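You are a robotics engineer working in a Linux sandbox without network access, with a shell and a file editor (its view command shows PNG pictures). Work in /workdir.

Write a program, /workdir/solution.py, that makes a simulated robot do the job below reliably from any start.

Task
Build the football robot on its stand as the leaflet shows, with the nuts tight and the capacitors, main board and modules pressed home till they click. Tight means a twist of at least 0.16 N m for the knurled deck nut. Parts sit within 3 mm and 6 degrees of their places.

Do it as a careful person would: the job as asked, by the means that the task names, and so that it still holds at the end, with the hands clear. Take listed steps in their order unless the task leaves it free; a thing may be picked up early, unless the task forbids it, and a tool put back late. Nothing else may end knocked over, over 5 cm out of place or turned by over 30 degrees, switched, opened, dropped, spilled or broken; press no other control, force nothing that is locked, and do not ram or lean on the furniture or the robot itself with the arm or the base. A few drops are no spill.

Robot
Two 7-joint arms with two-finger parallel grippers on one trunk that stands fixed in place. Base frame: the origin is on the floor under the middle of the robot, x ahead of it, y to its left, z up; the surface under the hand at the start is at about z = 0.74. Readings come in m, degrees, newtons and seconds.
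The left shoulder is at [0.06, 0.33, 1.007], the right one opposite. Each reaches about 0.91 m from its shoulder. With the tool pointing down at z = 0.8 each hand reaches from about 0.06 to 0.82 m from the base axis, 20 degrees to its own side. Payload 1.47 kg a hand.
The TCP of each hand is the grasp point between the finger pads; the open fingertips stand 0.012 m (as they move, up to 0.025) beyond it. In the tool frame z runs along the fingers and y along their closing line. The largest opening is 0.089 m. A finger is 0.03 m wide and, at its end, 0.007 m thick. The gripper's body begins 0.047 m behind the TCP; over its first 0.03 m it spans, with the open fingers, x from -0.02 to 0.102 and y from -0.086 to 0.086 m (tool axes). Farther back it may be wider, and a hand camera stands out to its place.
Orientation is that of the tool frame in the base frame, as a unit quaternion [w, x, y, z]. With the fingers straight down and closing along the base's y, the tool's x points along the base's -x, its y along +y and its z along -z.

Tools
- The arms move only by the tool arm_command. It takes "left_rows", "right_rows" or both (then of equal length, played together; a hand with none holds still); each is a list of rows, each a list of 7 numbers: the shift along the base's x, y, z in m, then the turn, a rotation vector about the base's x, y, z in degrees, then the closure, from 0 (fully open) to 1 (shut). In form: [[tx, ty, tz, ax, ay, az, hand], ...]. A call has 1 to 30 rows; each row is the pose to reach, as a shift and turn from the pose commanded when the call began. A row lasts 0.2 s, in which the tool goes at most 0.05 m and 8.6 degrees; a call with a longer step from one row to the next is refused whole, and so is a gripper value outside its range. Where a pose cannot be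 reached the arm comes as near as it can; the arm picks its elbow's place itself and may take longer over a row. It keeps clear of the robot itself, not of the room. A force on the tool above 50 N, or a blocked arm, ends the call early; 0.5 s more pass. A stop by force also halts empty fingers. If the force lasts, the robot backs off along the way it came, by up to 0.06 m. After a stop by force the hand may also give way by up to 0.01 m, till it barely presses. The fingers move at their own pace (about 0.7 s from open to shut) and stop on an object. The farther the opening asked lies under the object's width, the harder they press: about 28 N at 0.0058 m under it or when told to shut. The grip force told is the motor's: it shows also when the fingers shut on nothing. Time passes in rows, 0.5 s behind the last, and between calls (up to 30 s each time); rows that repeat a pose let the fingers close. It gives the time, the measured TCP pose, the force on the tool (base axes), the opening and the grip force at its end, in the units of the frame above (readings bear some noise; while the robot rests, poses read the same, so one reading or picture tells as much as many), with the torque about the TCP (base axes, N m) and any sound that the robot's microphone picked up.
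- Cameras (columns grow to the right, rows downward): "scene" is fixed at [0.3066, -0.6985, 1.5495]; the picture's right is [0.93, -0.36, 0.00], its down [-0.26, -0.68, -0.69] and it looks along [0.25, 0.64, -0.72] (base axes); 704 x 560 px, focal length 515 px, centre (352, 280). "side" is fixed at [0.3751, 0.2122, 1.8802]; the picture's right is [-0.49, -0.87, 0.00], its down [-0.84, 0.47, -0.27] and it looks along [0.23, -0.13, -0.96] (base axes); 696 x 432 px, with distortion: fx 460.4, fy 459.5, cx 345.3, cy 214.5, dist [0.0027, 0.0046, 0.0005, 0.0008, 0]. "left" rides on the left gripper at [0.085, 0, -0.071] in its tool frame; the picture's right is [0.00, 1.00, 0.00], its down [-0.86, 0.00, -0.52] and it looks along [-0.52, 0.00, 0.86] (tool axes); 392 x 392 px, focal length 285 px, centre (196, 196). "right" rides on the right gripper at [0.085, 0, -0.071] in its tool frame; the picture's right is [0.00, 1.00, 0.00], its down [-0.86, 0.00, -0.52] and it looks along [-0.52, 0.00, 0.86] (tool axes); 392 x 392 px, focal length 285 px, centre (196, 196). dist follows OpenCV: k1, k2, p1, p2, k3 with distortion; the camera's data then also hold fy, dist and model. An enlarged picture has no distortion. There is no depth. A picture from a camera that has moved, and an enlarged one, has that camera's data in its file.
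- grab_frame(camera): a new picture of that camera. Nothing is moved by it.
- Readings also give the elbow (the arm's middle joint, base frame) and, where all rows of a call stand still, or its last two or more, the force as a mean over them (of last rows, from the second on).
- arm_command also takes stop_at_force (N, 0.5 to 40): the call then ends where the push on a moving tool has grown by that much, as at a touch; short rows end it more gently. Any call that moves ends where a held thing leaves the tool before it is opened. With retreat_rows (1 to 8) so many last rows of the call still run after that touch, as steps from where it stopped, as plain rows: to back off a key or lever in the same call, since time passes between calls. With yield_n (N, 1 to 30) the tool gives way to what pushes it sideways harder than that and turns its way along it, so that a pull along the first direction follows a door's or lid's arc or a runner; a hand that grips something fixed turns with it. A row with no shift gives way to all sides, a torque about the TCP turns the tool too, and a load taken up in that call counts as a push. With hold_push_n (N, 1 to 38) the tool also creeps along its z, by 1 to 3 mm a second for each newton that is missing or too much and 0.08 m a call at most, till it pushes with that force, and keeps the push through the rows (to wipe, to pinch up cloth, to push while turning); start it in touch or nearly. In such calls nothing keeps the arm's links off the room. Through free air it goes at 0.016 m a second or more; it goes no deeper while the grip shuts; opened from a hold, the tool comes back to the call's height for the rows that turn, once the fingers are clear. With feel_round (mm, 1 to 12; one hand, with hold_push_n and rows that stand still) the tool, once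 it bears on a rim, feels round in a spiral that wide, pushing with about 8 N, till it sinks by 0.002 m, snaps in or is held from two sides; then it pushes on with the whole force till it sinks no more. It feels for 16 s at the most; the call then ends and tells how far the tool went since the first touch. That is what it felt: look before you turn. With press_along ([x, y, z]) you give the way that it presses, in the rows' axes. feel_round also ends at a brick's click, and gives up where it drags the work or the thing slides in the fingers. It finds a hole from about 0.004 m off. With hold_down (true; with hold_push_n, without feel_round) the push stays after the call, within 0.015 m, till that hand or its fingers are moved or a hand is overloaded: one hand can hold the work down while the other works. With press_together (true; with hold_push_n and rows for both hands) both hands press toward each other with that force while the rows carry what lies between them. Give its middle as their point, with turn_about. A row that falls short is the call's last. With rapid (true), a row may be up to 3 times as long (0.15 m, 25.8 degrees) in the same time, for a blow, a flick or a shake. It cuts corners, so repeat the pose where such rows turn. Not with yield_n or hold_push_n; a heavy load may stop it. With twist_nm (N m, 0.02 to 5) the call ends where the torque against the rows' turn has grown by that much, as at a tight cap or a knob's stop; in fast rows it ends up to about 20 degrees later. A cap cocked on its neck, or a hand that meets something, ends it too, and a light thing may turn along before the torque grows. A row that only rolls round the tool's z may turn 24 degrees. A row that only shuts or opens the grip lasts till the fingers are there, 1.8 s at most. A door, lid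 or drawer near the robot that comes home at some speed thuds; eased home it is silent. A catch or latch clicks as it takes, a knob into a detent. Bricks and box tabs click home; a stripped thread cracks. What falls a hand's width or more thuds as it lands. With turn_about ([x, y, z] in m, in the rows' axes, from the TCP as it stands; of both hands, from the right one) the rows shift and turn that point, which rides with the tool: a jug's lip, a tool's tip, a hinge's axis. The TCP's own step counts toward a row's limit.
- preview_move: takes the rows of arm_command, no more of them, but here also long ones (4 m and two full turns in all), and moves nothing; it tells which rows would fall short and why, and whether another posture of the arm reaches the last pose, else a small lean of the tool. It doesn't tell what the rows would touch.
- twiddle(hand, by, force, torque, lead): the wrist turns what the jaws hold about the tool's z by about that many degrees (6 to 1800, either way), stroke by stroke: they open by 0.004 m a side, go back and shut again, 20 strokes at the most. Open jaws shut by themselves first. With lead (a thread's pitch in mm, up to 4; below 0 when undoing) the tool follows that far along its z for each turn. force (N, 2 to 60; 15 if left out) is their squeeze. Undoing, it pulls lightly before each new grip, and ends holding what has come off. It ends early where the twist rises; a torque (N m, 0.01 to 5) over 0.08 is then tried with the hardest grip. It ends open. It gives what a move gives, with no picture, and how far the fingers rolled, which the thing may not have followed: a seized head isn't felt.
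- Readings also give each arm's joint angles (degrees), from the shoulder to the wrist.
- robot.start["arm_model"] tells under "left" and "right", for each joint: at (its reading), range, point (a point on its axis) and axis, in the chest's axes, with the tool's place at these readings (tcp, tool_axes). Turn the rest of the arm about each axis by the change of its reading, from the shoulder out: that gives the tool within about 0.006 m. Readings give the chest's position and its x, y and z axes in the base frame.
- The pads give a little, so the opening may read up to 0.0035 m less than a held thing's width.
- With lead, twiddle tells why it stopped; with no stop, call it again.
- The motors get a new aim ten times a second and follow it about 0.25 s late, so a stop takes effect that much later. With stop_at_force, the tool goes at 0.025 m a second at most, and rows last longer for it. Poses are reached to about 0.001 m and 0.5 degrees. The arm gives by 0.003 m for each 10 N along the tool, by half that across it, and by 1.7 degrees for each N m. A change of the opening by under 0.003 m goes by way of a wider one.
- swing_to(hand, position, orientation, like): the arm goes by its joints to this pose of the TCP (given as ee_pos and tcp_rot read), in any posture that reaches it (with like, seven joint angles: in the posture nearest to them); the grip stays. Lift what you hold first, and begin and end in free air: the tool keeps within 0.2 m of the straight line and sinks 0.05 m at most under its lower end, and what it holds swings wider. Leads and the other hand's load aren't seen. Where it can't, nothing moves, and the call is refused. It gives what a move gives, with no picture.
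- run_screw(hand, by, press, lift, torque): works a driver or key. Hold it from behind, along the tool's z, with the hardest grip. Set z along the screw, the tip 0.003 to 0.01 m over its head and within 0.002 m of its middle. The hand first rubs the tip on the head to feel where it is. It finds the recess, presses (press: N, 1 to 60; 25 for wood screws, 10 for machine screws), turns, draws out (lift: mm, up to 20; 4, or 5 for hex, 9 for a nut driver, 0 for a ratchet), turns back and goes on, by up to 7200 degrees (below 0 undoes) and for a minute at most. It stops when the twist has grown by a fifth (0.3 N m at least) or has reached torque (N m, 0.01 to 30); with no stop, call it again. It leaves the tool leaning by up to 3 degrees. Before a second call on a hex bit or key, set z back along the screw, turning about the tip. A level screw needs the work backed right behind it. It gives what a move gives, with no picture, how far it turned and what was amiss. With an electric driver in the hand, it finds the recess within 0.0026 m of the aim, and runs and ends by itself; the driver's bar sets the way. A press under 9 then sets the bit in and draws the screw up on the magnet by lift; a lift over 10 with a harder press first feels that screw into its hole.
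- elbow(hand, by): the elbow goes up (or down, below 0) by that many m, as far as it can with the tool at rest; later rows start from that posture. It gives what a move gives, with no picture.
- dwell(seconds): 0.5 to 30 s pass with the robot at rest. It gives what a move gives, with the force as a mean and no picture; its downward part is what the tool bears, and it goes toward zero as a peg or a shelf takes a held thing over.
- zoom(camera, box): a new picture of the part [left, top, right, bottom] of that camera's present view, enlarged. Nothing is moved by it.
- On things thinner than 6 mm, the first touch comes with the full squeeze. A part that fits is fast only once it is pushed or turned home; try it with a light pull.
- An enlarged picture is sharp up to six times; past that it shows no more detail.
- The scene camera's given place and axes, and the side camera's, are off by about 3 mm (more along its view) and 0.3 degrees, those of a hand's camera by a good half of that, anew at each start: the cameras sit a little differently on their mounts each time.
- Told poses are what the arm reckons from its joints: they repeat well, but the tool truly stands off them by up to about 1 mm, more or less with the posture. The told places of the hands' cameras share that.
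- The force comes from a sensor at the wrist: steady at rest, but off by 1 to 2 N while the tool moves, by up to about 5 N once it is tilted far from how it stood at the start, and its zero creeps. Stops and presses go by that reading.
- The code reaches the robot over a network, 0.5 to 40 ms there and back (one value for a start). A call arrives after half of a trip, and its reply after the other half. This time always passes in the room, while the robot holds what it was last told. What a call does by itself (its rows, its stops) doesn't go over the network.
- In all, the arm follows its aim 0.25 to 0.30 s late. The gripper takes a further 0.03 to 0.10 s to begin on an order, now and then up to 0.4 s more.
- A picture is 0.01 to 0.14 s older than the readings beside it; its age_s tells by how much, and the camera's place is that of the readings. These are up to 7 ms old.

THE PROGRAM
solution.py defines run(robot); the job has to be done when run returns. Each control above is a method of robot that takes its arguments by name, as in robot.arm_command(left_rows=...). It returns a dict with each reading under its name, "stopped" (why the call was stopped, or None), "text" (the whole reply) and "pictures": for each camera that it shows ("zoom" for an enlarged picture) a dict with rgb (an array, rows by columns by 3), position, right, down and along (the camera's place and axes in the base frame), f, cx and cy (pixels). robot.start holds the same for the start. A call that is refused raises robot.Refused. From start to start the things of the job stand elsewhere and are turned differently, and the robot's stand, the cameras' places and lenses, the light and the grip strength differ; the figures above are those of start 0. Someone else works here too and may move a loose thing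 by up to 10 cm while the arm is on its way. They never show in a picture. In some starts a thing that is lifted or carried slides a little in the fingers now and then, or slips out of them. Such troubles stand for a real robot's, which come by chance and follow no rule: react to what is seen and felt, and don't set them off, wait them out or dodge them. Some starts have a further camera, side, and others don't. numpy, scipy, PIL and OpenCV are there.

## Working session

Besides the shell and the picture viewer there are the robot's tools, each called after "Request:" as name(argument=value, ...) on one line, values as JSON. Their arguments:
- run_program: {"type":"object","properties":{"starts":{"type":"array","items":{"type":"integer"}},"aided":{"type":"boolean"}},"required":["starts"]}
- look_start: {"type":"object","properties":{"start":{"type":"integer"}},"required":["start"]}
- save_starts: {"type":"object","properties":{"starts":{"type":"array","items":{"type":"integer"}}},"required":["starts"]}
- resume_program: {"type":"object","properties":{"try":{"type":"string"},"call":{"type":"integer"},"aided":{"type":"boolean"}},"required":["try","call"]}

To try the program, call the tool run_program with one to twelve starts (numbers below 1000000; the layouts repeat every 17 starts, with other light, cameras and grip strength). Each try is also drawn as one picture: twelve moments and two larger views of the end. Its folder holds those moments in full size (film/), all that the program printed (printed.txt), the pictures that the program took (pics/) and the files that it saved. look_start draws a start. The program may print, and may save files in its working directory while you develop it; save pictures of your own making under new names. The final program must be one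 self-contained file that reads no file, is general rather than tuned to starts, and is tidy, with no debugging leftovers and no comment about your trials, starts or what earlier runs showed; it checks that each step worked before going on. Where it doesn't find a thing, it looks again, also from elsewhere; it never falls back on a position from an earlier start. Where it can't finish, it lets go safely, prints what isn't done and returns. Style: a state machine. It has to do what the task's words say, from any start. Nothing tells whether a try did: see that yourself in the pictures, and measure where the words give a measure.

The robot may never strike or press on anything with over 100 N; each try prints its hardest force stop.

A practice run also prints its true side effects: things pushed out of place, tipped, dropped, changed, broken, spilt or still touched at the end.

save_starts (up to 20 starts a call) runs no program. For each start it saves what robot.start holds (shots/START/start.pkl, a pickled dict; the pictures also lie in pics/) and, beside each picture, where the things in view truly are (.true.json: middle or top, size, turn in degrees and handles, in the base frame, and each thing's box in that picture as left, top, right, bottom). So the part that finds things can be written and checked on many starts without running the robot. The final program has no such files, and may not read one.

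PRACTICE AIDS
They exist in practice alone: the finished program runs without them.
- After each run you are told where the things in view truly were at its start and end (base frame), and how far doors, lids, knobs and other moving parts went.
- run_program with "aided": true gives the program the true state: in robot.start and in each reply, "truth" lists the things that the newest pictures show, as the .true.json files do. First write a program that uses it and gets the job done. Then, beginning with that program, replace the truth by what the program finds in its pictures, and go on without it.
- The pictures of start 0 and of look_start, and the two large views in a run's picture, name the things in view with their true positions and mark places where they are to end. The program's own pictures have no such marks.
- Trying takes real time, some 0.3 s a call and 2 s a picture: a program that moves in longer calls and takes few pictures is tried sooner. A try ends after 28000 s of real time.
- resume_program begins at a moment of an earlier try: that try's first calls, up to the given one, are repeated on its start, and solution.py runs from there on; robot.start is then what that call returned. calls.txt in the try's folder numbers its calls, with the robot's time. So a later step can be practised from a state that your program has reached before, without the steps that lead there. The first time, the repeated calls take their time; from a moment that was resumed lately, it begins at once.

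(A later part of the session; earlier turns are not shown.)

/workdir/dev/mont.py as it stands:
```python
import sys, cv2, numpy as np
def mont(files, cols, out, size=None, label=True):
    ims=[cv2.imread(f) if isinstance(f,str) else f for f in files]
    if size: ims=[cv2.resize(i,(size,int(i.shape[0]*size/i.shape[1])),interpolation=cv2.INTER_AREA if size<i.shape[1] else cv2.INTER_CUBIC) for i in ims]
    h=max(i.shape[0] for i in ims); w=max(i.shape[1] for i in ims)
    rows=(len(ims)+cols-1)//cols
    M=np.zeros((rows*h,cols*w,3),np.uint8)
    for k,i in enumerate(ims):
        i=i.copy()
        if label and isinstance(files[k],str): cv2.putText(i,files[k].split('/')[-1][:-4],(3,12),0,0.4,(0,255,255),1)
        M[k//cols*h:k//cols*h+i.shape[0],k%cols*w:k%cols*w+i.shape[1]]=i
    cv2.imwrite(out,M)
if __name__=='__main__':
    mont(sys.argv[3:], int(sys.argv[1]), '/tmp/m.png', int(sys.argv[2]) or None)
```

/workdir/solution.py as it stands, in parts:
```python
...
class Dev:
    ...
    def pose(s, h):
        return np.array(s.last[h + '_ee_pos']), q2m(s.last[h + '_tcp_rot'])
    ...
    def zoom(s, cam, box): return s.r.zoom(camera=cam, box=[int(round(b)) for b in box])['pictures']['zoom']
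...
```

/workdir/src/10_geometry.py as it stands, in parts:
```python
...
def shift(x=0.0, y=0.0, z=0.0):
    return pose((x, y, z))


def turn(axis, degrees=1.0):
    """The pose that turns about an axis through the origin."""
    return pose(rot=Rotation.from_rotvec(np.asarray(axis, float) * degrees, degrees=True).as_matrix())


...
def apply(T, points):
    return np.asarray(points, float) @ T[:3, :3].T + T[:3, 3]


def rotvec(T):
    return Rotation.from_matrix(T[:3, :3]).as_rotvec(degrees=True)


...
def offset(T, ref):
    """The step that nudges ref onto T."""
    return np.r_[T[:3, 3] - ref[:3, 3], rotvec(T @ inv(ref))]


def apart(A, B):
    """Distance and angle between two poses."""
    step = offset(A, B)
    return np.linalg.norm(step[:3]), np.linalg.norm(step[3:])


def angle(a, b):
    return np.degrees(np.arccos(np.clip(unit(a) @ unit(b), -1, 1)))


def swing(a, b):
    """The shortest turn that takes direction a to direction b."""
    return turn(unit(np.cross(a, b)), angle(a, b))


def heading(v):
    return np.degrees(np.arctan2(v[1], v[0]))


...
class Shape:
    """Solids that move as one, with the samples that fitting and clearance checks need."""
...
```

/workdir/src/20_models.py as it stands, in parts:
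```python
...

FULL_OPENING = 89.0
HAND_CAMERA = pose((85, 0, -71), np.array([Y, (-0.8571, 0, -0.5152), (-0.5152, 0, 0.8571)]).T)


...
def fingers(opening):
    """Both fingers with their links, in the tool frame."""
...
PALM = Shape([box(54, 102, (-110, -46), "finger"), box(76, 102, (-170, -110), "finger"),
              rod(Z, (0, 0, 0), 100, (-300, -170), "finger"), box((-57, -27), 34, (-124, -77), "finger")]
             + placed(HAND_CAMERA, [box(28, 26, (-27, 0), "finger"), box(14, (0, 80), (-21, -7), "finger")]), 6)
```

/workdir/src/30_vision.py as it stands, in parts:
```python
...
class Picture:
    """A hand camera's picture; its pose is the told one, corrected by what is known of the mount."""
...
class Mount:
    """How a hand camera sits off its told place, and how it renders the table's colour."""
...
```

```bash
cd /workdir && cat > src/40_hands.py <<'E'
# ---------------------------------------------------------------- the arms

DOWN = turn(Y, 180)
ARM_SPAN, WRIST_LENGTH, WRIST_OFFSET = 630.0, 246.8, 76.0
WINDING = 150.0


class Trouble(Exception):
    """A step did not work out."""


def tool_pose(at, yaw, pitch=0.0):
    """At yaw 0 the camera is on the robot's side; pitch swings the fingers toward the camera's side."""
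    return pose(at) @ turn(Z, yaw) @ turn(Y, pitch) @ DOWN


def lean_of(T):
    return rotvec(swing(-Z, T[:3, 2]))


class Hand:
    """One arm with its gripper and camera."""

    def __init__(self, robot, name):
        self.robot, self.name, self.side = robot, name, 1 if name == "left" else -1
        model = robot.start["arm_model"][name]
        self.shoulder = 1000 * (np.array(robot.start["chest position"])
                                + np.array(model["point"][0]) @ np.array(robot.start["chest axes"]))
        self.rest = tool_pose((300, 480 * self.side, 1080), 150 * self.side)
        self.mount, self.closure = Mount(), 0.0
        self.read(robot.start)

    def read(self, reply):
        def value(key):
            return np.array(reply[f"{self.name}_{key}"], float)

        w, *xyz = value("tcp_rot")
        self.pose = pose(1000 * value("ee_pos"), Rotation.from_quat([*xyz, w]).as_matrix())
        self.opening, self.joints = 1000 * float(value("opening")), value("joint angles")
        self.force = value("mean force" if f"{self.name}_mean force" in reply else "wrist_force")
        self.torque, self.stopped, self.text = value("wrist_torque"), reply["stopped"], reply["text"]

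    # -- what the arm can reach

    def winding(self, T):
        """About the angle of the last joint at this pose."""
        yaw = heading((inv(turn(lean_of(T))) @ T @ DOWN)[:3, 0])
        return (yaw - heading(T[:3, 3] - self.shoulder) - 172 * self.side + 180) % 360 - 180

    def strain(self, T):
        """From 0 for an easy pose to above 1 for one that is out of reach."""
        flange = T[:3, 3] - WRIST_LENGTH * T[:3, 2] - self.shoulder
        along = flange @ T[:3, 2]
        span = np.hypot(along, np.linalg.norm(flange - along * T[:3, 2]) - WRIST_OFFSET)
        inward = -angle(T[:3, 2], -Z) * np.cos(np.radians(heading(T[:3, 2]) - heading(flange)))
        return max((span - 430) / (ARM_SPAN - 430), (270 - span) / 100, (abs(self.winding(T)) - 90) / (WINDING - 90),
                   inward / 45, 0)

    def route(self, goals, length=42.0, degrees=7.5):
        """Poses from here through the goals in steps of that size, the wrist turning the way that is free."""
        poses, here = [], self.pose
        wound = self.winding(here)
        wound += 360 * round((self.side * self.joints[6] - wound) / 360)
        for goal in goals:
            wound_goal = self.winding(goal)
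            if apart(goal, here)[1] < 20 and abs(wound_goal - wound) > 270:
                wound_goal += 360 * np.sign(wound - wound_goal)
            ends = np.array([[*T[:3, 3], *lean_of(T), w] for T, w in ((here, wound), (goal, wound_goal))])
            knots = np.linspace(ends[0], ends[1], 41)
            yaws = np.unwrap([k[6] + heading(k[:3] - self.shoulder) + 172 * self.side for k in knots], period=360)
            knots[:, 6] = yaws
            steps = np.diff(knots, axis=0)
            cost = np.maximum(np.linalg.norm(steps[:, :3], axis=1) / length,
                              (np.linalg.norm(steps[:, 3:6], axis=1) + np.abs(steps[:, 6])) / degrees)
            cost = np.r_[0, np.cumsum(cost + 1e-9)]
            count = int(cost[-1] + 0.999) + 1
            for at in (np.arange(count) + 0.5 if count > 1 else [0]) / max(count - 1, 1) * cost[-1] if count > 1 else cost[-1:]:
                k = np.array([np.interp(at, cost, column) for column in knots.T])
                poses.append(pose(k[:3]) @ turn(k[3:6]) @ turn(Z, k[6]) @ DOWN)
            poses[-1], here, wound = goal, goal, wound_goal
        return poses

    def rows(self, poses, start):
        steps = [offset(T, start) for T in poses]
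        return {f"{self.name}_rows": [[*map(float, s[:3] / 1000), *map(float, s[3:]), self.closure] for s in steps]}

    def can_follow(self, goals):
        poses = self.route(goals, 400, 60)
        try:
            reply = self.robot.preview_move(**self.rows(poses[:30], self.pose))
        except self.robot.Refused:
            return True
        return "fall short" not in reply["text"]

    # -- moving

    def play(self, poses, **options):
        """Run through poses; true if nothing stopped the hand."""
        start = self.pose
        for k in range(0, len(poses), 30):
            self.read(self.robot.arm_command(**self.rows(poses[k:k + 30], start), **options))
            start = poses[k:k + 30][-1]
            if self.stopped:
                return False
        return True

    def go(self, *goals, pace=1.0):
        """Move through free air."""
        self.play(self.route(goals, 42 * pace, 7.5 * pace) + [goals[-1]])
        distance, degrees = apart(self.pose, goals[-1])
        if distance > 5 or degrees > 3:
            raise Trouble(f"the {self.name} hand fell short by {distance:.0f} mm and {degrees:.0f} degrees")

    def settle(self, goal, within=0.3):
        for _ in range(4):
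            distance, degrees = apart(self.pose, goal)
            if distance < within and degrees < within:
                break
            self.play(self.route([goal], 10, 4) + [goal])

    def open_to(self, opening):
        self.closure = float(np.clip(1 - opening / FULL_OPENING, 0, 1))
        self.play([self.pose])

    # -- seeing

    def picture(self, box=None):
        if box is None:
            data = self.robot.grab_frame(camera=self.name)["pictures"][self.name]
        else:
            data = self.robot.zoom(camera=self.name, box=[int(round(edge)) for edge in box])["pictures"]["zoom"]
        picture = Picture(data, self.mount)
        picture.tool = picture.told @ inv(HAND_CAMERA)
        picture.blockers = [(fingers(round(self.opening)), picture.tool), (PALM_FRONT, picture.tool)]
        return picture

    def close_up(self, points, margin=12.0):
        """An enlarged picture of these points."""
        local = apply(inv(self.pose @ HAND_CAMERA), points)
        pixels = CAMERA_SIZE / 2 + CAMERA_FOCUS * local[:, :2] / np.maximum(local[:, 2:], 20)
        lo, hi = np.clip([pixels.min(0), pixels.max(0)], 0, CAMERA_SIZE)
        half = np.clip((hi - lo).max() / 2 + margin * CAMERA_FOCUS / np.median(local[:, 2]), 40, CAMERA_SIZE / 2)
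        middle = np.clip((lo + hi) / 2, half, CAMERA_SIZE - half).round()
        return self.picture([*(middle - int(half)), *(middle + int(half))])


def viewing(point, yaw, pitch, distance, above_axis=10.0):
    """The tool pose from which the camera sees a point that far off, so many degrees away from the fingers."""
    camera = tool_pose((0, 0, 0), yaw, pitch) @ HAND_CAMERA
    sight = camera[:3, :3] @ turn(X, above_axis)[:3, 2]
    return tool_pose(point - distance * sight - camera[:3, 3], yaw, pitch)
E
python - <<'E'
s=open('/workdir/src/20_models.py').read()
s=s.replace('''FULL_OPENING = 89.0
''','''FULL_OPENING = 89.0
CAMERA_SIZE, CAMERA_FOCUS = 392, 285.0
''')
s+='''PALM_FRONT = Shape(PALM.solids[:1])
'''
open('/workdir/src/20_models.py','w').write(s.replace('\n\nPALM_FRONT','\nPALM_FRONT'))
s=open('/workdir/src/40_hands.py').read()
old=s[s.index("            count = int(cost[-1] + 0.999) + 1"):s.index("                k = np.array([np.interp")]
new='''            count = int(cost[-1] + 0.999)
            for at in np.r_[(np.arange(count) + 0.5) / count if count > 1 else [], 1] * cost[-1]:
'''
s=s.replace(old,new); open('/workdir/src/40_hands.py','w').write(s)
E
tail -8 src/20_models.py
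cat > dev/build.sh <<'E'
#!/bin/bash
# usage: build.sh [extra files...]  -> solution.py = src/*.py + extras
cd /workdir; python - "$@" <<'P'
import sys,glob
parts=[open(f).read().strip('\n') for f in sorted(glob.glob('src/*.py'))+sys.argv[1:]]
open('solution.py','w').write('\n\n\n'.join(parts)+'\n')
P
python -m py_compile solution.py && wc -l solution.py
E
chmod +x dev/build.sh
cat > dev/x_survey.py <<'E'
def run(robot):
    import json
    tr=[]
    class Spy:
        Refused=robot.Refused; start=robot.start
        def __getattr__(s,n):
            def f(**k):
                r=getattr(robot,n)(**k)
                for t in r.get('truth',[]) or []:
                    if not any(o['name']==t['name'] and o['centre']==t['centre'] for o in tr): tr.append(t)
                return r
            return f
    spy=Spy(); hands=[Hand(spy,n) for n in ('left','right')]
    def go(h,*g):
        try: h.go(*g)
        except Trouble as e: print(e,h.stopped)
        print(h.name,np.round(h.pose[:3,3]),'wind %.0f strain %.2f'%(h.winding(h.pose),h.strain(h.pose)),h.joints)
    for h in hands: go(h,h.rest)
    for h in hands:
        for x,y in ((490,570),(620,410),(490,245),(610,80)):
            yaw=90*h.side
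            go(h,tool_pose((x,y*h.side,1180),yaw,20)@shift(*-HAND_CAMERA[:3,3]))
            h.picture([0,0,236,236]); h.picture([156,0,392,236])
        if h.side==1:
            go(h,tool_pose((520,0,1120),20,-25)); h.picture()
        go(h,h.rest)
    json.dump(tr,open('truth.json','w'))
E
dev/build.sh dev/x_survey.py
```

```text
    return Shape(one + placed(turn(Z, 180), one), 4)


PALM = Shape([box(54, 102, (-110, -46), "finger"), box(76, 102, (-170, -110), "finger"),
              rod(Z, (0, 0, 0), 100, (-300, -170), "finger"), box((-57, -27), 34, (-124, -77), "finger")]
             + placed(HAND_CAMERA, [box(28, 26, (-27, 0), "finger"), box(14, (0, 80), (-21, -7), "finger")]), 6)

PALM_FRONT = Shape(PALM.solids[:1])
975 solution.py
```

Request:
run_program(starts=[0,1], aided=true)

```text
start 0: the program ran to its end; ended at 41 s after 30 calls; force stops 0; side effects: none; picture: runs/008_start0/film.png
truly, at the start (base frame, m): drive unit middle [0.79, 0.404, 0.759], turned 60.0 degrees; drive unit middle [0.433, 0.415, 0.759], turned 88.0 degrees; drive unit middle [0.508, 0.041, 0.768], turned 179.0 degrees; drive unit middle [0.411, 0.253, 0.759], turned 127.0 degrees; kicker solenoid middle [0.459, -0.076, 0.754], turned -147.0 degrees; dribbler head middle [0.546, -0.32, 0.767], turned 32.0 degrees; spacer sleeve middle [0.759, -0.188, 0.778], turned -88.0 degrees; spacer sleeve middle [0.76, -0.242, 0.778], turned -88.0 degrees; spacer sleeve middle [0.762, -0.297, 0.778], turned -88.0 degrees; deck plate middle [0.654, 0.169, 0.747], turned -101.0 degrees; battery pack middle [0.671, -0.446, 0.795], turned -90.0 degrees; kicker capacitor middle [0.486, -0.452, 0.765], turned -101.0 degrees; kicker capacitor middle [0.648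, -0.176, 0.765], turned -56.0 degrees; knurled deck nut middle [0.598, -0.424, 0.747], turned 134.0 degrees; knurled deck nut middle [0.593, -0.196, 0.747], turned 66.0 degrees; knurled deck nut middle [0.495, -0.148, 0.747], turned -116.0 degrees
truly, at the end (base frame, m): drive unit middle [0.79, 0.404, 0.759], turned 60.0 degrees; drive unit middle [0.433, 0.415, 0.759], turned 88.0 degrees; drive unit middle [0.508, 0.041, 0.768], turned 179.0 degrees; drive unit middle [0.411, 0.253, 0.759], turned 127.0 degrees; kicker solenoid middle [0.459, -0.076, 0.754], turned -147.0 degrees; dribbler head middle [0.546, -0.32, 0.767], turned 32.0 degrees; spacer sleeve middle [0.759, -0.188, 0.778], turned -88.0 degrees; spacer sleeve middle [0.76, -0.242, 0.778], turned -88.0 degrees; spacer sleeve middle [0.762, -0.297, 0.778], turned -88.0 degrees; deck plate middle [0.654, 0.169, 0.747], turned -101.0 degrees; battery pack middle [0.671, -0.446, 0.795], turned -90.0 degrees; kicker capacitor middle [0.486, -0.452, 0.765], turned -101.0 degrees; kicker capacitor middle [0.648, -0.176, 0.765], turned -56.0 degrees; knurled deck nut middle [0.598, -0.424, 0.747], turned 134.0 degrees; knurled deck nut middle [0.593, -0.196, 0.747], turned 66.0 degrees; knurled deck nut middle [0.495, -0.148, 0.747], turned -116.0 degrees
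left [ 300.  480. 1080.] wind -54 strain 0.00 [  4.3 -43.2 -23.6 130.9 -15.8  89.7 -43.4]
right [ 300. -480. 1080.] wind 54 strain 0.00 [ 17.5 -47.8 -30.7 130.2 -22.2  93.  -35.4]
left [ 491.  625. 1084.] wind -116 strain 0.83 [  -6.    30.2  -55.3   67.7   36.3  109.7 -143.2]
left [ 620.  466. 1084.] wind -96 strain 0.92 [   5.    36.1  -49.1   57.5   43.7  107.6 -121.2]
left [ 490.  300. 1084.] wind -78 strain 0.21 [ 47.  -14.4 -47.1 109.9   9.5  79.7 -90.9]
left [ 611.  135. 1084.] wind -63 strain 0.72 [ 46.   23.  -46.1  77.1  36.4  86.7 -90.3]
left [ 519.    0. 1121.] wind -116 strain 0.57 [  75.3    8.7  -34.4   88.8  -17.5   72.3 -114.4]
left [ 300.  480. 1080.] wind -54 strain -0.00 [ 28.9 -53.3 -35.6 129.5 -28.   97.  -28.2]
right [ 490. -626. 1084.] wind 117 strain 0.83 [  93.1  -42.4 -101.3   68.7  -22.6  104.4 -105.7]
right [ 620. -465. 1084.] wind 96 strain 0.92 [ 121.4  -45.4 -107.    60.2  -23.6   99.5  -88.1]
right [ 490. -301. 1085.] wind 78 strain 0.21 [ 76.8 -32.5 -64.9 109.8 -10.1  79.8 -73.9]
right [ 610. -136. 1084.] wind 63 strain 0.70 [ 142.3  -32.9 -109.2   79.5  -13.    78.8  -61.7]
right [ 300. -480. 1080.] wind 54 strain 0.00 [ 29.9 -53.9 -35.8 129.4 -28.6  97.7 -26.8]

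start 1: the program ran to its end; ended at 42 s after 30 calls; force stops 0; side effects: none; picture: runs/008_start1/film.png
truly, at the start (base frame, m): drive unit middle [0.311, 0.337, 0.759], turned -121.0 degrees; drive unit middle [0.344, 0.287, 0.759], turned 81.0 degrees; drive unit middle [0.318, -0.1, 0.759], turned -152.0 degrees; drive unit middle [0.311, 0.071, 0.759], turned -122.0 degrees; kicker solenoid middle [0.441, -0.409, 0.754], turned 27.0 degrees; dribbler head middle [0.479, -0.296, 0.767], turned -107.0 degrees; spacer sleeve middle [0.588, -0.258, 0.778], turned -77.0 degrees; spacer sleeve middle [0.6, -0.312, 0.778], turned -77.0 degrees; spacer sleeve middle [0.612, -0.365, 0.778], turned -77.0 degrees; deck plate middle [0.594, 0.121, 0.747], turned -136.0 degrees; battery pack middle [0.749, -0.459, 0.757], turned 16.0 degrees; kicker capacitor middle [0.342, -0.17, 0.765], turned 176.0 degrees; kicker capacitor middle [0.688, -0.579, 0.765], turned 49.0 degrees; knurled deck nut middle [0.694, -0.223, 0.747], turned 83.0 degrees; knurled deck nut middle [0.75, -0.4, 0.747], turned -133.0 degrees; knurled deck nut middle [0.368, -0.499, 0.747], turned 43.0 degrees
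truly, at the end (base frame, m): drive unit middle [0.311, 0.337, 0.759], turned -121.0 degrees; drive unit middle [0.344, 0.287, 0.759], turned 81.0 degrees; drive unit middle [0.318, -0.1, 0.759], turned -152.0 degrees; drive unit middle [0.311, 0.071, 0.759], turned -122.0 degrees; kicker solenoid middle [0.441, -0.409, 0.754], turned 27.0 degrees; dribbler head middle [0.479, -0.296, 0.767], turned -107.0 degrees; spacer sleeve middle [0.588, -0.258, 0.778], turned -77.0 degrees; spacer sleeve middle [0.6, -0.312, 0.778], turned -77.0 degrees; spacer sleeve middle [0.612, -0.365, 0.778], turned -77.0 degrees; deck plate middle [0.594, 0.121, 0.747], turned -136.0 degrees; battery pack middle [0.749, -0.459, 0.757], turned 16.0 degrees; kicker capacitor middle [0.342, -0.17, 0.765], turned 176.0 degrees; kicker capacitor middle [0.688, -0.579, 0.765], turned 49.0 degrees; knurled deck nut middle [0.694, -0.223, 0.747], turned 83.0 degrees; knurled deck nut middle [0.75, -0.4, 0.747], turned -133.0 degrees; knurled deck nut middle [0.368, -0.499, 0.747], turned 43.0 degrees
left [ 300.  480. 1080.] wind -54 strain 0.00 [-19.2 -38.8  -8.8 131.4  -5.3  87.  -55.8]
right [ 300. -480. 1080.] wind 54 strain 0.00 [-12.9 -39.4 -12.9 131.4  -8.   87.2 -52.7]
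left [ 490.  625. 1084.] wind -116 strain 0.82 [ -22.1   23.5  -28.1   69.    24.6  104.8 -136.3]
left [ 620.  465. 1085.] wind -95 strain 0.92 [  -9.6   29.6  -19.9   59.5   27.7  101.  -114.4]
left [ 490.  301. 1084.] wind -78 strain 0.22 [  7.1  -9.  -12.7 109.   18.   82.2 -98.4]
left [ 610.  135. 1084.] wind -63 strain 0.71 [ 15.1  17.2  -4.1  78.9  21.1  80.6 -81.9]
left [ 520.    0. 1120.] wind -116 strain 0.57 [  35.4    7.8    9.8   88.   -24.7   74.7 -109.9]
left [ 300.  481. 1081.] wind -54 strain 0.00 [ -3.8 -41.3 -18.6 131.2 -12.4  88.3 -47.7]
right [ 490. -625. 1084.] wind 116 strain 0.83 [ -17.5   24.7  -35.    68.4   26.8  106.  -137.6]
right [ 620. -465. 1085.] wind 96 strain 0.92 [  -5.9   30.5  -26.4   59.3   31.1  102.1 -116.3]
right [ 489. -301. 1084.] wind 78 strain 0.21 [ 14.1  -9.6 -18.9 109.4  16.9  81.6 -97.3]
right [ 610. -135. 1084.] wind 63 strain 0.71 [ 20.4  17.7 -10.9  78.4  23.1  81.5 -82.9]
right [ 300. -480. 1080.] wind 54 strain 0.00 [ -2.1 -41.6 -19.8 131.3 -12.9  88.5 -46.9]
```

```bash
cd /workdir && sed -i '/print(h.name/d' dev/x_survey.py && dev/build.sh dev/x_survey.py && python dev/mont.py 6 260 $(ls runs/008_start1/pics/*.png | grep -v 000_)
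```

```text
974 solution.py
```

View /tmp/m.png

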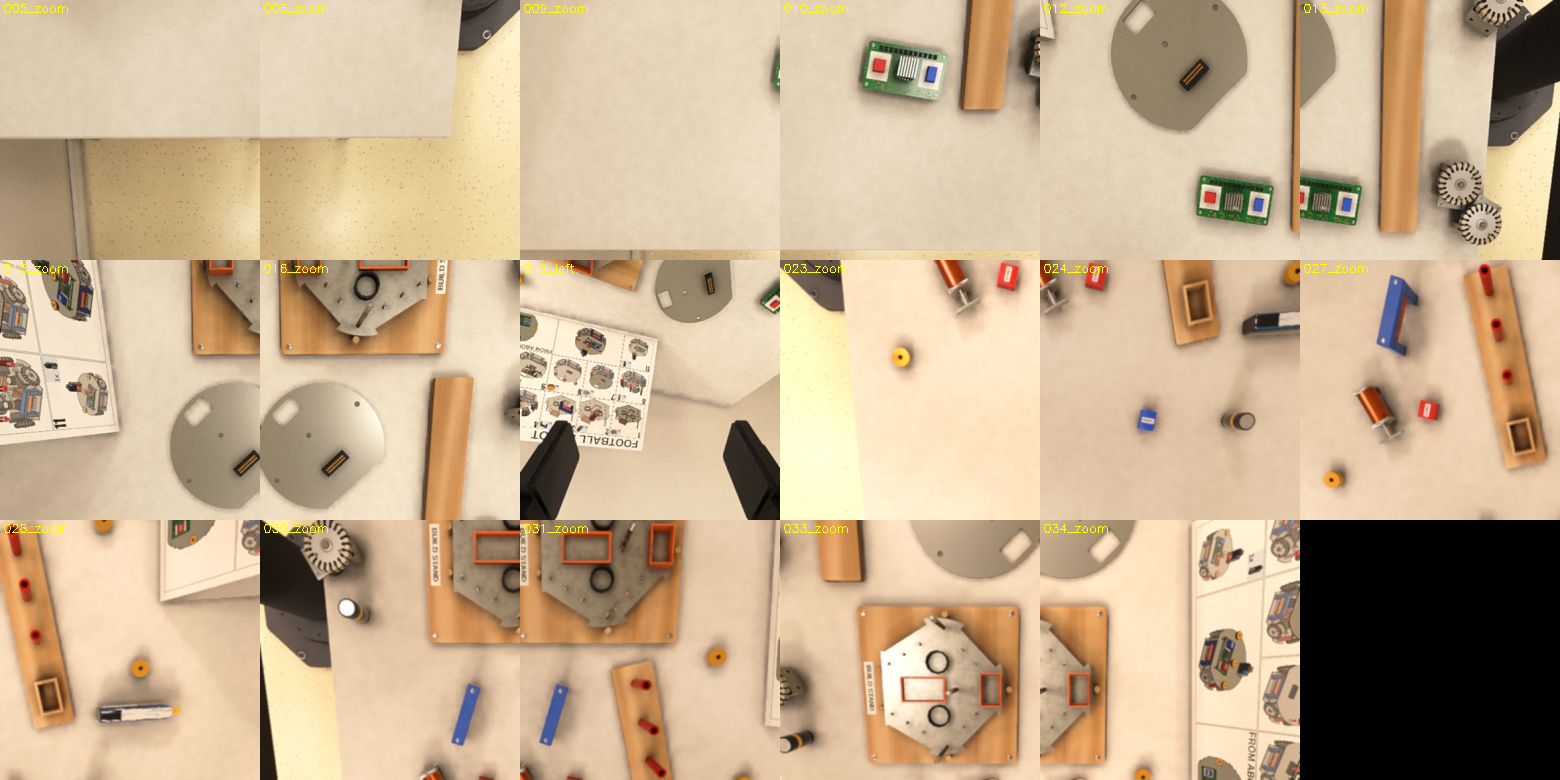

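```bash
cd /workdir && python - <<'E'
s=open('dev/x_survey.py').read()
old=s[s.index("        for x,y in"):s.index("            h.picture([0,0")]
new='''        for y,pitch in ((510,12),(365,17),(220,20),(75,20)):
            go(h,shift(525,y*h.side,1185)@turn(Y,-4)@tool_pose((0,0,0),90*h.side,pitch)@shift(*-HAND_CAMERA[:3,3]))
'''
s=s.replace(old,new).replace("tool_pose((520,0,1120),20,-25)","tool_pose((540,30,1120),0,-30)")
open('dev/x_survey.py','w').write(s)
E
dev/build.sh dev/x_survey.py
```

```text
973 solution.py
```

Request:
run_program(starts=[17,18,19,20,21,22,23,24,25], aided=true)

```text
start 17: the program ran to its end; ended at 41 s after 30 calls; force stops 0; side effects: none; picture: runs/009_start17/film.png
truly, at the start (base frame, m): drive unit middle [0.79, 0.404, 0.759], turned 60.0 degrees; drive unit middle [0.433, 0.415, 0.759], turned 88.0 degrees; drive unit middle [0.508, 0.041, 0.768], turned 179.0 degrees; drive unit middle [0.411, 0.253, 0.759], turned 127.0 degrees; kicker solenoid middle [0.459, -0.076, 0.754], turned -147.0 degrees; dribbler head middle [0.546, -0.32, 0.767], turned 32.0 degrees; spacer sleeve middle [0.759, -0.188, 0.778], turned -88.0 degrees; spacer sleeve middle [0.76, -0.242, 0.778], turned -88.0 degrees; spacer sleeve middle [0.762, -0.297, 0.778], turned -88.0 degrees; deck plate middle [0.654, 0.169, 0.747], turned -101.0 degrees; battery pack middle [0.671, -0.446, 0.795], turned -90.0 degrees; kicker capacitor middle [0.486, -0.452, 0.765], turned -101.0 degrees; kicker capacitor middle [0.648, -0.176, 0.765], turned -56.0 degrees; knurled deck nut middle [0.598, -0.424, 0.747], turned 134.0 degrees; knurled deck nut middle [0.593, -0.196, 0.747], turned 66.0 degrees; knurled deck nut middle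 [0.495, -0.148, 0.747], turned -116.0 degrees
truly, at the end (base frame, m): drive unit middle [0.79, 0.404, 0.759], turned 60.0 degrees; drive unit middle [0.433, 0.415, 0.759], turned 88.0 degrees; drive unit middle [0.508, 0.041, 0.768], turned 179.0 degrees; kicker solenoid middle [0.459, -0.076, 0.754], turned -147.0 degrees; dribbler head middle [0.546, -0.32, 0.767], turned 32.0 degrees; spacer sleeve middle [0.759, -0.188, 0.778], turned -88.0 degrees; spacer sleeve middle [0.76, -0.242, 0.778], turned -88.0 degrees; spacer sleeve middle [0.762, -0.297, 0.778], turned -88.0 degrees; deck plate middle [0.654, 0.169, 0.747], turned -101.0 degrees; battery pack middle [0.671, -0.446, 0.795], turned -90.0 degrees; kicker capacitor middle [0.486, -0.452, 0.765], turned -101.0 degrees; kicker capacitor middle [0.648, -0.176, 0.765], turned -56.0 degrees; knurled deck nut middle [0.598, -0.424, 0.747], turned 134.0 degrees; knurled deck nut middle [0.593, -0.196, 0.747], turned 66.0 degrees; knurled deck nut middle [0.495, -0.148, 0.747], turned -116.0 degrees; main board middle [0.695, 0.465, 0.755], turned 37.0 degrees

start 18: the program ran to its end; ended at 41 s after 30 calls; force stops 0; side effects: none; picture: runs/009_start18/film.png
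truly, at the start (base frame, m): drive unit middle [0.311, 0.337, 0.759], turned -121.0 degrees; drive unit middle [0.344, 0.287, 0.759], turned 81.0 degrees; drive unit middle [0.318, -0.1, 0.759], turned -152.0 degrees; drive unit middle [0.311, 0.071, 0.759], turned -122.0 degrees; kicker solenoid middle [0.441, -0.409, 0.754], turned 27.0 degrees; dribbler head middle [0.479, -0.296, 0.767], turned -107.0 degrees; spacer sleeve middle [0.588, -0.258, 0.778], turned -77.0 degrees; spacer sleeve middle [0.6, -0.312, 0.778], turned -77.0 degrees; spacer sleeve middle [0.612, -0.365, 0.778], turned -77.0 degrees; deck plate middle [0.594, 0.121, 0.747], turned -136.0 degrees; battery pack middle [0.749, -0.459, 0.757], turned 16.0 degrees; kicker capacitor middle [0.342, -0.17, 0.765], turned 176.0 degrees; kicker capacitor middle [0.688, -0.579, 0.765], turned 49.0 degrees; knurled deck nut middle [0.694, -0.224, 0.747], turned 83.0 degrees; knurled deck nut middle [0.75, -0.401, 0.747], turned -133.0 degrees; knurled deck nut middle [0.368, -0.499, 0.747], turned 43.0 degrees
truly, at the end (base frame, m): drive unit middle [0.311, 0.337, 0.759], turned -121.0 degrees; drive unit middle [0.344, 0.287, 0.759], turned 81.0 degrees; drive unit middle [0.318, -0.1, 0.759], turned -152.0 degrees; drive unit middle [0.311, 0.071, 0.759], turned -122.0 degrees; kicker solenoid middle [0.441, -0.409, 0.754], turned 27.0 degrees; dribbler head middle [0.479, -0.296, 0.767], turned -107.0 degrees; spacer sleeve middle [0.588, -0.258, 0.778], turned -77.0 degrees; spacer sleeve middle [0.6, -0.312, 0.778], turned -77.0 degrees; spacer sleeve middle [0.612, -0.365, 0.778], turned -77.0 degrees; deck plate middle [0.594, 0.121, 0.747], turned -136.0 degrees; battery pack middle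 [0.749, -0.459, 0.757], turned 16.0 degrees; kicker capacitor middle [0.342, -0.17, 0.765], turned 176.0 degrees; kicker capacitor middle [0.688, -0.579, 0.765], turned 49.0 degrees; knurled deck nut middle [0.694, -0.224, 0.747], turned 83.0 degrees; knurled deck nut middle [0.75, -0.401, 0.747], turned -133.0 degrees; knurled deck nut middle [0.368, -0.499, 0.747], turned 43.0 degrees

start 19: the program ran to its end; ended at 43 s after 30 calls; force stops 0; side effects: none; picture: runs/009_start19/film.png
truly, at the start (base frame, m): drive unit middle [0.398, 0.517, 0.763], turned 121.0 degrees; drive unit middle [0.437, 0.041, 0.763], turned 147.0 degrees; drive unit middle [0.432, 0.399, 0.766], turned -178.0 degrees; drive unit middle [0.417, 0.185, 0.759], turned -49.0 degrees; kicker solenoid middle [0.47, -0.131, 0.754], turned 117.0 degrees; dribbler head middle [0.439, -0.421, 0.767], turned -71.0 degrees; spacer sleeve middle [0.643, -0.135, 0.778], turned -91.0 degrees; spacer sleeve middle [0.642, -0.19, 0.778], turned -91.0 degrees; spacer sleeve middle [0.641, -0.245, 0.778], turned -91.0 degrees; deck plate middle [0.619, 0.255, 0.747], turned -99.0 degrees; battery pack middle [0.816, -0.232, 0.795], turned -68.0 degrees; kicker capacitor middle [0.562, -0.103, 0.765], turned -70.0 degrees; kicker capacitor middle [0.489, -0.424, 0.765], turned 163.0 degrees; knurled deck nut middle [0.566, -0.464, 0.747], turned 30.0 degrees; knurled deck nut middle [0.715, -0.364, 0.747], turned 5.0 degrees; knurled deck nut middle [0.577, -0.297, 0.747], turned -165.0 degrees
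truly, at the end (base frame, m): drive unit middle [0.398, 0.517, 0.763], turned 121.0 degrees; drive unit middle [0.437, 0.041, 0.763], turned 147.0 degrees; drive unit middle [0.432, 0.399, 0.766], turned -178.0 degrees; drive unit middle [0.417, 0.185, 0.759], turned -49.0 degrees; kicker solenoid middle [0.47, -0.131, 0.754], turned 117.0 degrees; dribbler head middle [0.439, -0.421, 0.767], turned -71.0 degrees; spacer sleeve middle [0.643, -0.135, 0.778], turned -91.0 degrees; spacer sleeve middle [0.642, -0.19, 0.778], turned -91.0 degrees; spacer sleeve middle [0.641, -0.245, 0.778], turned -91.0 degrees; deck plate middle [0.619, 0.255, 0.747], turned -99.0 degrees; battery pack middle [0.816, -0.232, 0.795], turned -68.0 degrees; kicker capacitor middle [0.562, -0.103, 0.765], turned -70.0 degrees; kicker capacitor middle [0.489, -0.424, 0.765], turned 163.0 degrees; knurled deck nut middle [0.566, -0.464, 0.747], turned 30.0 degrees; knurled deck nut middle [0.715, -0.364, 0.747], turned 5.0 degrees; knurled deck nut middle [0.577, -0.297, 0.747], turned -165.0 degrees

start 20: the program ran to its end; ended at 40 s after 30 calls; force stops 0; side effects: none; picture: runs/009_start20/film.png
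truly, at the start (base frame, m): drive unit middle [0.337, 0.266, 0.759], turned -91.0 degrees; drive unit middle [0.539, 0.473, 0.759], turned 102.0 degrees; drive unit middle [0.315, 0.49, 0.759], turned -167.0 degrees; drive unit middle [0.398, 0.027, 0.759], turned 8.0 degrees; kicker solenoid middle [0.425, -0.24, 0.754], turned -133.0 degrees; dribbler head middle [0.447, -0.548, 0.767], turned -123.0 degrees; spacer sleeve middle [0.64, -0.23, 0.778], turned -90.0 degrees; spacer sleeve middle [0.64, -0.285, 0.778], turned -90.0 degrees; spacer sleeve middle [0.64, -0.34, 0.778], turned -90.0 degrees; deck plate middle [0.605, 0.153, 0.747], turned 89.0 degrees; battery pack middle [0.557, -0.466, 0.795], turned 30.0 degrees; kicker capacitor middle [0.403, -0.162, 0.765], turned 87.0 degrees; kicker capacitor middle [0.461, -0.436, 0.765], turned -81.0 degrees; knurled deck nut middle [0.506, -0.336, 0.747], turned -13.0 degrees; knurled deck nut middle [0.666, -0.001, 0.747], turned -56.0 degrees; knurled deck nut middle [0.665, -0.097, 0.747], turned 103.0 degrees
truly, at the end (base frame, m): drive unit middle [0.337, 0.266, 0.759], turned -91.0 degrees; drive unit middle [0.539, 0.473, 0.759], turned 102.0 degrees; drive unit middle [0.315, 0.49, 0.759], turned -167.0 degrees; drive unit middle [0.398, 0.027, 0.759], turned 8.0 degrees; kicker solenoid middle [0.425, -0.24, 0.754], turned -133.0 degrees; dribbler head middle [0.447, -0.548, 0.767], turned -123.0 degrees; spacer sleeve middle [0.64, -0.23, 0.778], turned -90.0 degrees; spacer sleeve middle [0.64, -0.285, 0.778], turned -90.0 degrees; spacer sleeve middle [0.64, -0.34, 0.778], turned -90.0 degrees; deck plate middle [0.605, 0.153, 0.747], turned 89.0 degrees; battery pack middle [0.557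, -0.466, 0.795], turned 30.0 degrees; kicker capacitor middle [0.403, -0.162, 0.765], turned 87.0 degrees; kicker capacitor middle [0.461, -0.436, 0.765], turned -81.0 degrees; knurled deck nut middle [0.506, -0.336, 0.747], turned -13.0 degrees; knurled deck nut middle [0.666, -0.001, 0.747], turned -56.0 degrees; knurled deck nut middle [0.665, -0.097, 0.747], turned 103.0 degrees

start 21: the program ran to its end; ended at 41 s after 30 calls; force stops 0; side effects: none; picture: runs/009_start21/film.png
truly, at the start (base frame, m): drive unit middle [0.578, 0.446, 0.759], turned 3.0 degrees; drive unit middle [0.382, 0.342, 0.759], turned 96.0 degrees; drive unit middle [0.452, -0.006, 0.77], turned 136.0 degrees; drive unit middle [0.551, 0.211, 0.759], turned -80.0 degrees; kicker solenoid middle [0.485, -0.214, 0.754], turned 121.0 degrees; dribbler head middle [0.472, -0.311, 0.767], turned -20.0 degrees; spacer sleeve middle [0.698, -0.218, 0.778], turned -90.0 degrees; spacer sleeve middle [0.698, -0.273, 0.778], turned -90.0 degrees; spacer sleeve middle [0.697, -0.328, 0.778], turned -90.0 degrees; deck plate middle [0.71, 0.209, 0.747], turned 75.0 degrees; battery pack middle [0.609, -0.349, 0.795], turned -60.0 degrees; kicker capacitor middle [0.388, -0.308, 0.765], turned -76.0 degrees; kicker capacitor middle [0.436, -0.509, 0.765], turned 47.0 degrees; knurled deck nut middle [0.376, -0.14, 0.747], turned 134.0 degrees; knurled deck nut middle [0.639, -0.223, 0.747], turned -12.0 degrees; knurled deck nut middle [0.826, -0.449, 0.747], turned 71.0 degrees
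truly, at the end (base frame, m): drive unit middle [0.578, 0.446, 0.759], turned 3.0 degrees; drive unit middle [0.382, 0.342, 0.759], turned 96.0 degrees; drive unit middle [0.452, -0.006, 0.77], turned 136.0 degrees; drive unit middle [0.551, 0.211, 0.759], turned -80.0 degrees; kicker solenoid middle [0.485, -0.214, 0.754], turned 121.0 degrees; dribbler head middle [0.472, -0.311, 0.767], turned -20.0 degrees; spacer sleeve middle [0.698, -0.218, 0.778], turned -90.0 degrees; spacer sleeve middle [0.698, -0.273, 0.778], turned -90.0 degrees; spacer sleeve middle [0.697, -0.328, 0.778], turned -90.0 degrees; deck plate middle [0.71, 0.209, 0.747], turned 75.0 degrees; battery pack middle [0.609, -0.349, 0.795], turned -60.0 degrees; kicker capacitor middle [0.388, -0.308, 0.765], turned -76.0 degrees; kicker capacitor middle [0.436, -0.509, 0.765], turned 47.0 degrees; knurled deck nut middle [0.376, -0.14, 0.747], turned 134.0 degrees; knurled deck nut middle [0.639, -0.223, 0.747], turned -12.0 degrees; knurled deck nut middle [0.826, -0.449, 0.747], turned 71.0 degrees

start 22: the program ran to its end; ended at 41 s after 30 calls; force stops 0; side effects: none; picture: runs/009_start22/film.png
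truly, at the start (base frame, m): drive unit middle [0.462, 0.369, 0.759], turned -96.0 degrees; drive unit middle [0.362, 0.21, 0.759], turned -62.0 degrees; drive unit middle [0.398, 0.151, 0.776], turned -180.0 degrees; drive unit middle [0.342, 0.039, 0.763], turned 150.0 degrees; kicker solenoid middle [0.365, -0.115, 0.754], turned -82.0 degrees; dribbler head middle [0.373, -0.524, 0.767], turned 60.0 degrees; spacer sleeve middle [0.605, -0.26, 0.778], turned -87.0 degrees; spacer sleeve middle [0.608, -0.315, 0.778], turned -87.0 degrees; spacer sleeve middle [0.61, -0.37, 0.778], turned -87.0 degrees; deck plate middle [0.626, 0.153, 0.747], turned -91.0 degrees; battery pack middle [0.622, -0.583, 0.795], turned -6.0 degrees; kicker capacitor middle [0.449, -0.433, 0.765], turned -130.0 degrees; kicker capacitor middle [0.414, -0.34, 0.765], turned 178.0 degrees; knurled deck nut middle [0.492, -0.483, 0.747], turned -20.0 degrees; knurled deck nut middle [0.522, -0.302, 0.747], turned 142.0 degrees; knurled deck nut middle [0.428, -0.389, 0.747], turned -91.0 degrees
truly, at the end (base frame, m): drive unit middle [0.462, 0.369, 0.759], turned -96.0 degrees; drive unit middle [0.362, 0.21, 0.759], turned -62.0 degrees; drive unit middle [0.398, 0.151, 0.776], turned -180.0 degrees; drive unit middle [0.342, 0.039, 0.763], turned 150.0 degrees; kicker solenoid middle [0.365, -0.115, 0.754], turned -82.0 degrees; dribbler head middle [0.373, -0.524, 0.767], turned 60.0 degrees; spacer sleeve middle [0.605, -0.26, 0.778], turned -87.0 degrees; spacer sleeve middle [0.608, -0.315, 0.778], turned -87.0 degrees; spacer sleeve middle [0.61, -0.37, 0.778], turned -87.0 degrees; deck plate middle [0.626, 0.153, 0.747], turned -91.0 degrees; battery pack middle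 [0.622, -0.583, 0.795], turned -6.0 degrees; kicker capacitor middle [0.449, -0.433, 0.765], turned -130.0 degrees; kicker capacitor middle [0.414, -0.34, 0.765], turned 178.0 degrees; knurled deck nut middle [0.492, -0.483, 0.747], turned -20.0 degrees; knurled deck nut middle [0.522, -0.302, 0.747], turned 142.0 degrees; knurled deck nut middle [0.428, -0.389, 0.747], turned -91.0 degrees

start 23: the program ran to its end; ended at 40 s after 30 calls; force stops 0; side effects: none; picture: runs/009_start23/film.png
truly, at the start (base frame, m): drive unit middle [0.449, 0.668, 0.759], turned 109.0 degrees; drive unit middle [0.334, 0.464, 0.759], turned 100.0 degrees; drive unit middle [0.354, 0.177, 0.759], turned 127.0 degrees; drive unit middle [0.304, 0.22, 0.759], turned -113.0 degrees; kicker solenoid middle [0.454, -0.154, 0.754], turned -78.0 degrees; dribbler head middle [0.475, -0.237, 0.767], turned 127.0 degrees; spacer sleeve middle [0.613, -0.126, 0.778], turned -89.0 degrees; spacer sleeve middle [0.614, -0.181, 0.778], turned -89.0 degrees; spacer sleeve middle [0.615, -0.236, 0.778], turned -89.0 degrees; deck plate middle [0.591, 0.306, 0.747], turned -67.0 degrees; battery pack middle [0.782, -0.196, 0.795], turned -176.0 degrees; kicker capacitor middle [0.411, -0.262, 0.765], turned -166.0 degrees; kicker capacitor middle [0.346, -0.099, 0.765], turned 91.0 degrees; knurled deck nut middle [0.632, -0.425, 0.747], turned 87.0 degrees; knurled deck nut middle [0.42, -0.317, 0.747], turned 51.0 degrees; knurled deck nut middle [0.688, -0.318, 0.747], turned 66.0 degrees
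truly, at the end (base frame, m): drive unit middle [0.449, 0.668, 0.759], turned 109.0 degrees; drive unit middle [0.334, 0.464, 0.759], turned 100.0 degrees; drive unit middle [0.354, 0.177, 0.759], turned 127.0 degrees; drive unit middle [0.304, 0.22, 0.759], turned -113.0 degrees; kicker solenoid middle [0.454, -0.154, 0.754], turned -78.0 degrees; dribbler head middle [0.475, -0.237, 0.767], turned 127.0 degrees; spacer sleeve middle [0.613, -0.126, 0.778], turned -89.0 degrees; spacer sleeve middle [0.614, -0.181, 0.778], turned -89.0 degrees; spacer sleeve middle [0.615, -0.236, 0.778], turned -89.0 degrees; deck plate middle [0.591, 0.306, 0.747], turned -67.0 degrees; battery pack middle [0.782, -0.196, 0.795], turned -176.0 degrees; kicker capacitor middle [0.411, -0.262, 0.765], turned -166.0 degrees; kicker capacitor middle [0.346, -0.099, 0.765], turned 91.0 degrees; knurled deck nut middle [0.632, -0.425, 0.747], turned 87.0 degrees; knurled deck nut middle [0.42, -0.317, 0.747], turned 51.0 degrees; knurled deck nut middle [0.688, -0.318, 0.747], turned 66.0 degrees

start 24: the program ran to its end; ended at 40 s after 30 calls; force stops 0; side effects: none; picture: runs/009_start24/film.png
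truly, at the start (base frame, m): drive unit middle [0.36, 0.263, 0.759], turned 151.0 degrees; drive unit middle [0.44, 0.353, 0.765], turned -177.0 degrees; drive unit middle [0.475, 0.299, 0.776], turned -173.0 degrees; drive unit middle [0.56, -0.177, 0.759], turned -21.0 degrees; kicker solenoid middle [0.54, -0.268, 0.754], turned 22.0 degrees; dribbler head middle [0.44, 0.013, 0.767], turned 41.0 degrees; spacer sleeve middle [0.675, -0.137, 0.778], turned -100.0 degrees; spacer sleeve middle [0.666, -0.191, 0.778], turned -100.0 degrees; spacer sleeve middle [0.656, -0.245, 0.778], turned -100.0 degrees; deck plate middle [0.629, 0.235, 0.747], turned -86.0 degrees; battery pack middle [0.682, -0.499, 0.795], turned -164.0 degrees; kicker capacitor middle [0.845, -0.225, 0.765], turned 101.0 degrees; kicker capacitor middle [0.496, -0.374, 0.765], turned -174.0 degrees; knurled deck nut middle [0.434, -0.206, 0.747], turned 81.0 degrees; knurled deck nut middle [0.4, -0.071, 0.747], turned -153.0 degrees; knurled deck nut middle [0.432, -0.409, 0.747], turned -24.0 degrees
truly, at the end (base frame, m): drive unit middle [0.36, 0.263, 0.759], turned 151.0 degrees; drive unit middle [0.44, 0.353, 0.765], turned -177.0 degrees; drive unit middle [0.475, 0.299, 0.776], turned -173.0 degrees; drive unit middle [0.56, -0.177, 0.759], turned -21.0 degrees; kicker solenoid middle [0.54, -0.268, 0.754], turned 22.0 degrees; dribbler head middle [0.44, 0.013, 0.767], turned 41.0 degrees; spacer sleeve middle [0.675, -0.137, 0.778], turned -100.0 degrees; spacer sleeve middle [0.666, -0.191, 0.778], turned -100.0 degrees; spacer sleeve middle [0.656, -0.245, 0.778], turned -100.0 degrees; deck plate middle [0.629, 0.235, 0.747], turned -86.0 degrees; battery pack middle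 [0.682, -0.499, 0.795], turned -164.0 degrees; kicker capacitor middle [0.845, -0.225, 0.765], turned 101.0 degrees; kicker capacitor middle [0.496, -0.374, 0.765], turned -174.0 degrees; knurled deck nut middle [0.434, -0.206, 0.747], turned 81.0 degrees; knurled deck nut middle [0.4, -0.071, 0.747], turned -153.0 degrees; knurled deck nut middle [0.432, -0.409, 0.747], turned -24.0 degrees

start 25: the program ran to its end; ended at 40 s after 30 calls; force stops 0; side effects: none; picture: runs/009_start25/film.png
truly, at the start (base frame, m): drive unit middle [0.336, 0.191, 0.759], turned 93.0 degrees; drive unit middle [0.374, 0.278, 0.765], turned 180.0 degrees; drive unit middle [0.367, 0.072, 0.759], turned 65.0 degrees; drive unit middle [0.33, -0.009, 0.759], turned 120.0 degrees; kicker solenoid middle [0.527, -0.571, 0.754], turned 69.0 degrees; dribbler head middle [0.381, -0.437, 0.767], turned -166.0 degrees; spacer sleeve middle [0.654, -0.231, 0.778], turned -88.0 degrees; spacer sleeve middle [0.656, -0.286, 0.778], turned -88.0 degrees; spacer sleeve middle [0.658, -0.341, 0.778], turned -88.0 degrees; deck plate middle [0.565, 0.188, 0.747], turned -75.0 degrees; battery pack middle [0.511, -0.273, 0.795], turned -76.0 degrees; kicker capacitor middle [0.381, -0.152, 0.765], turned -1.0 degrees; kicker capacitor middle [0.736, -0.325, 0.765], turned -124.0 degrees; knurled deck nut middle [0.651, -0.488, 0.747], turned -104.0 degrees; knurled deck nut middle [0.516, -0.19, 0.747], turned -85.0 degrees; knurled deck nut middle [0.651, -0.164, 0.747], turned 101.0 degrees
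truly, at the end (base frame, m): drive unit middle [0.336, 0.191, 0.759], turned 93.0 degrees; drive unit middle [0.374, 0.278, 0.765], turned 180.0 degrees; drive unit middle [0.367, 0.072, 0.759], turned 65.0 degrees; drive unit middle [0.33, -0.009, 0.759], turned 120.0 degrees; kicker solenoid middle [0.527, -0.571, 0.754], turned 69.0 degrees; dribbler head middle [0.381, -0.437, 0.767], turned -166.0 degrees; spacer sleeve middle [0.654, -0.231, 0.778], turned -88.0 degrees; spacer sleeve middle [0.656, -0.286, 0.778], turned -88.0 degrees; spacer sleeve middle [0.658, -0.341, 0.778], turned -88.0 degrees; deck plate middle [0.565, 0.188, 0.747], turned -75.0 degrees; battery pack middle [0.511, -0.273, 0.795], turned -76.0 degrees; kicker capacitor middle [0.381, -0.152, 0.765], turned -1.0 degrees; kicker capacitor middle [0.736, -0.325, 0.765], turned -124.0 degrees; knurled deck nut middle [0.651, -0.488, 0.747], turned -104.0 degrees; knurled deck nut middle [0.516, -0.19, 0.747], turned -85.0 degrees; knurled deck nut middle [0.651, -0.164, 0.747], turned 101.0 degrees
```

```bash
cd /workdir
python dev/mont.py 3 392 $(for s in 17 18 19 20 21 24; do ls runs/009_start$s/pics/*left.png | tail -1; done); ls runs/009_start18/pics/*png | tr '\n' ' '
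```

```text
runs/009_start18/pics/000_left.png runs/009_start18/pics/000_right.png runs/009_start18/pics/000_scene.png runs/009_start18/pics/000_side.png runs/009_start18/pics/006_zoom.png runs/009_start18/pics/007_zoom.png runs/009_start18/pics/009_zoom.png runs/009_start18/pics/010_zoom.png runs/009_start18/pics/012_zoom.png runs/009_start18/pics/013_zoom.png runs/009_start18/pics/016_zoom.png runs/009_start18/pics/017_zoom.png runs/009_start18/pics/019_left.png runs/009_start18/pics/023_zoom.png runs/009_start18/pics/024_zoom.png runs/009_start18/pics/026_zoom.png runs/009_start18/pics/027_zoom.png runs/009_start18/pics/030_zoom.png runs/009_start18/pics/031_zoom.png runs/009_start18/pics/033_zoom.png runs/009_start18/pics/034_zoom.png 
```

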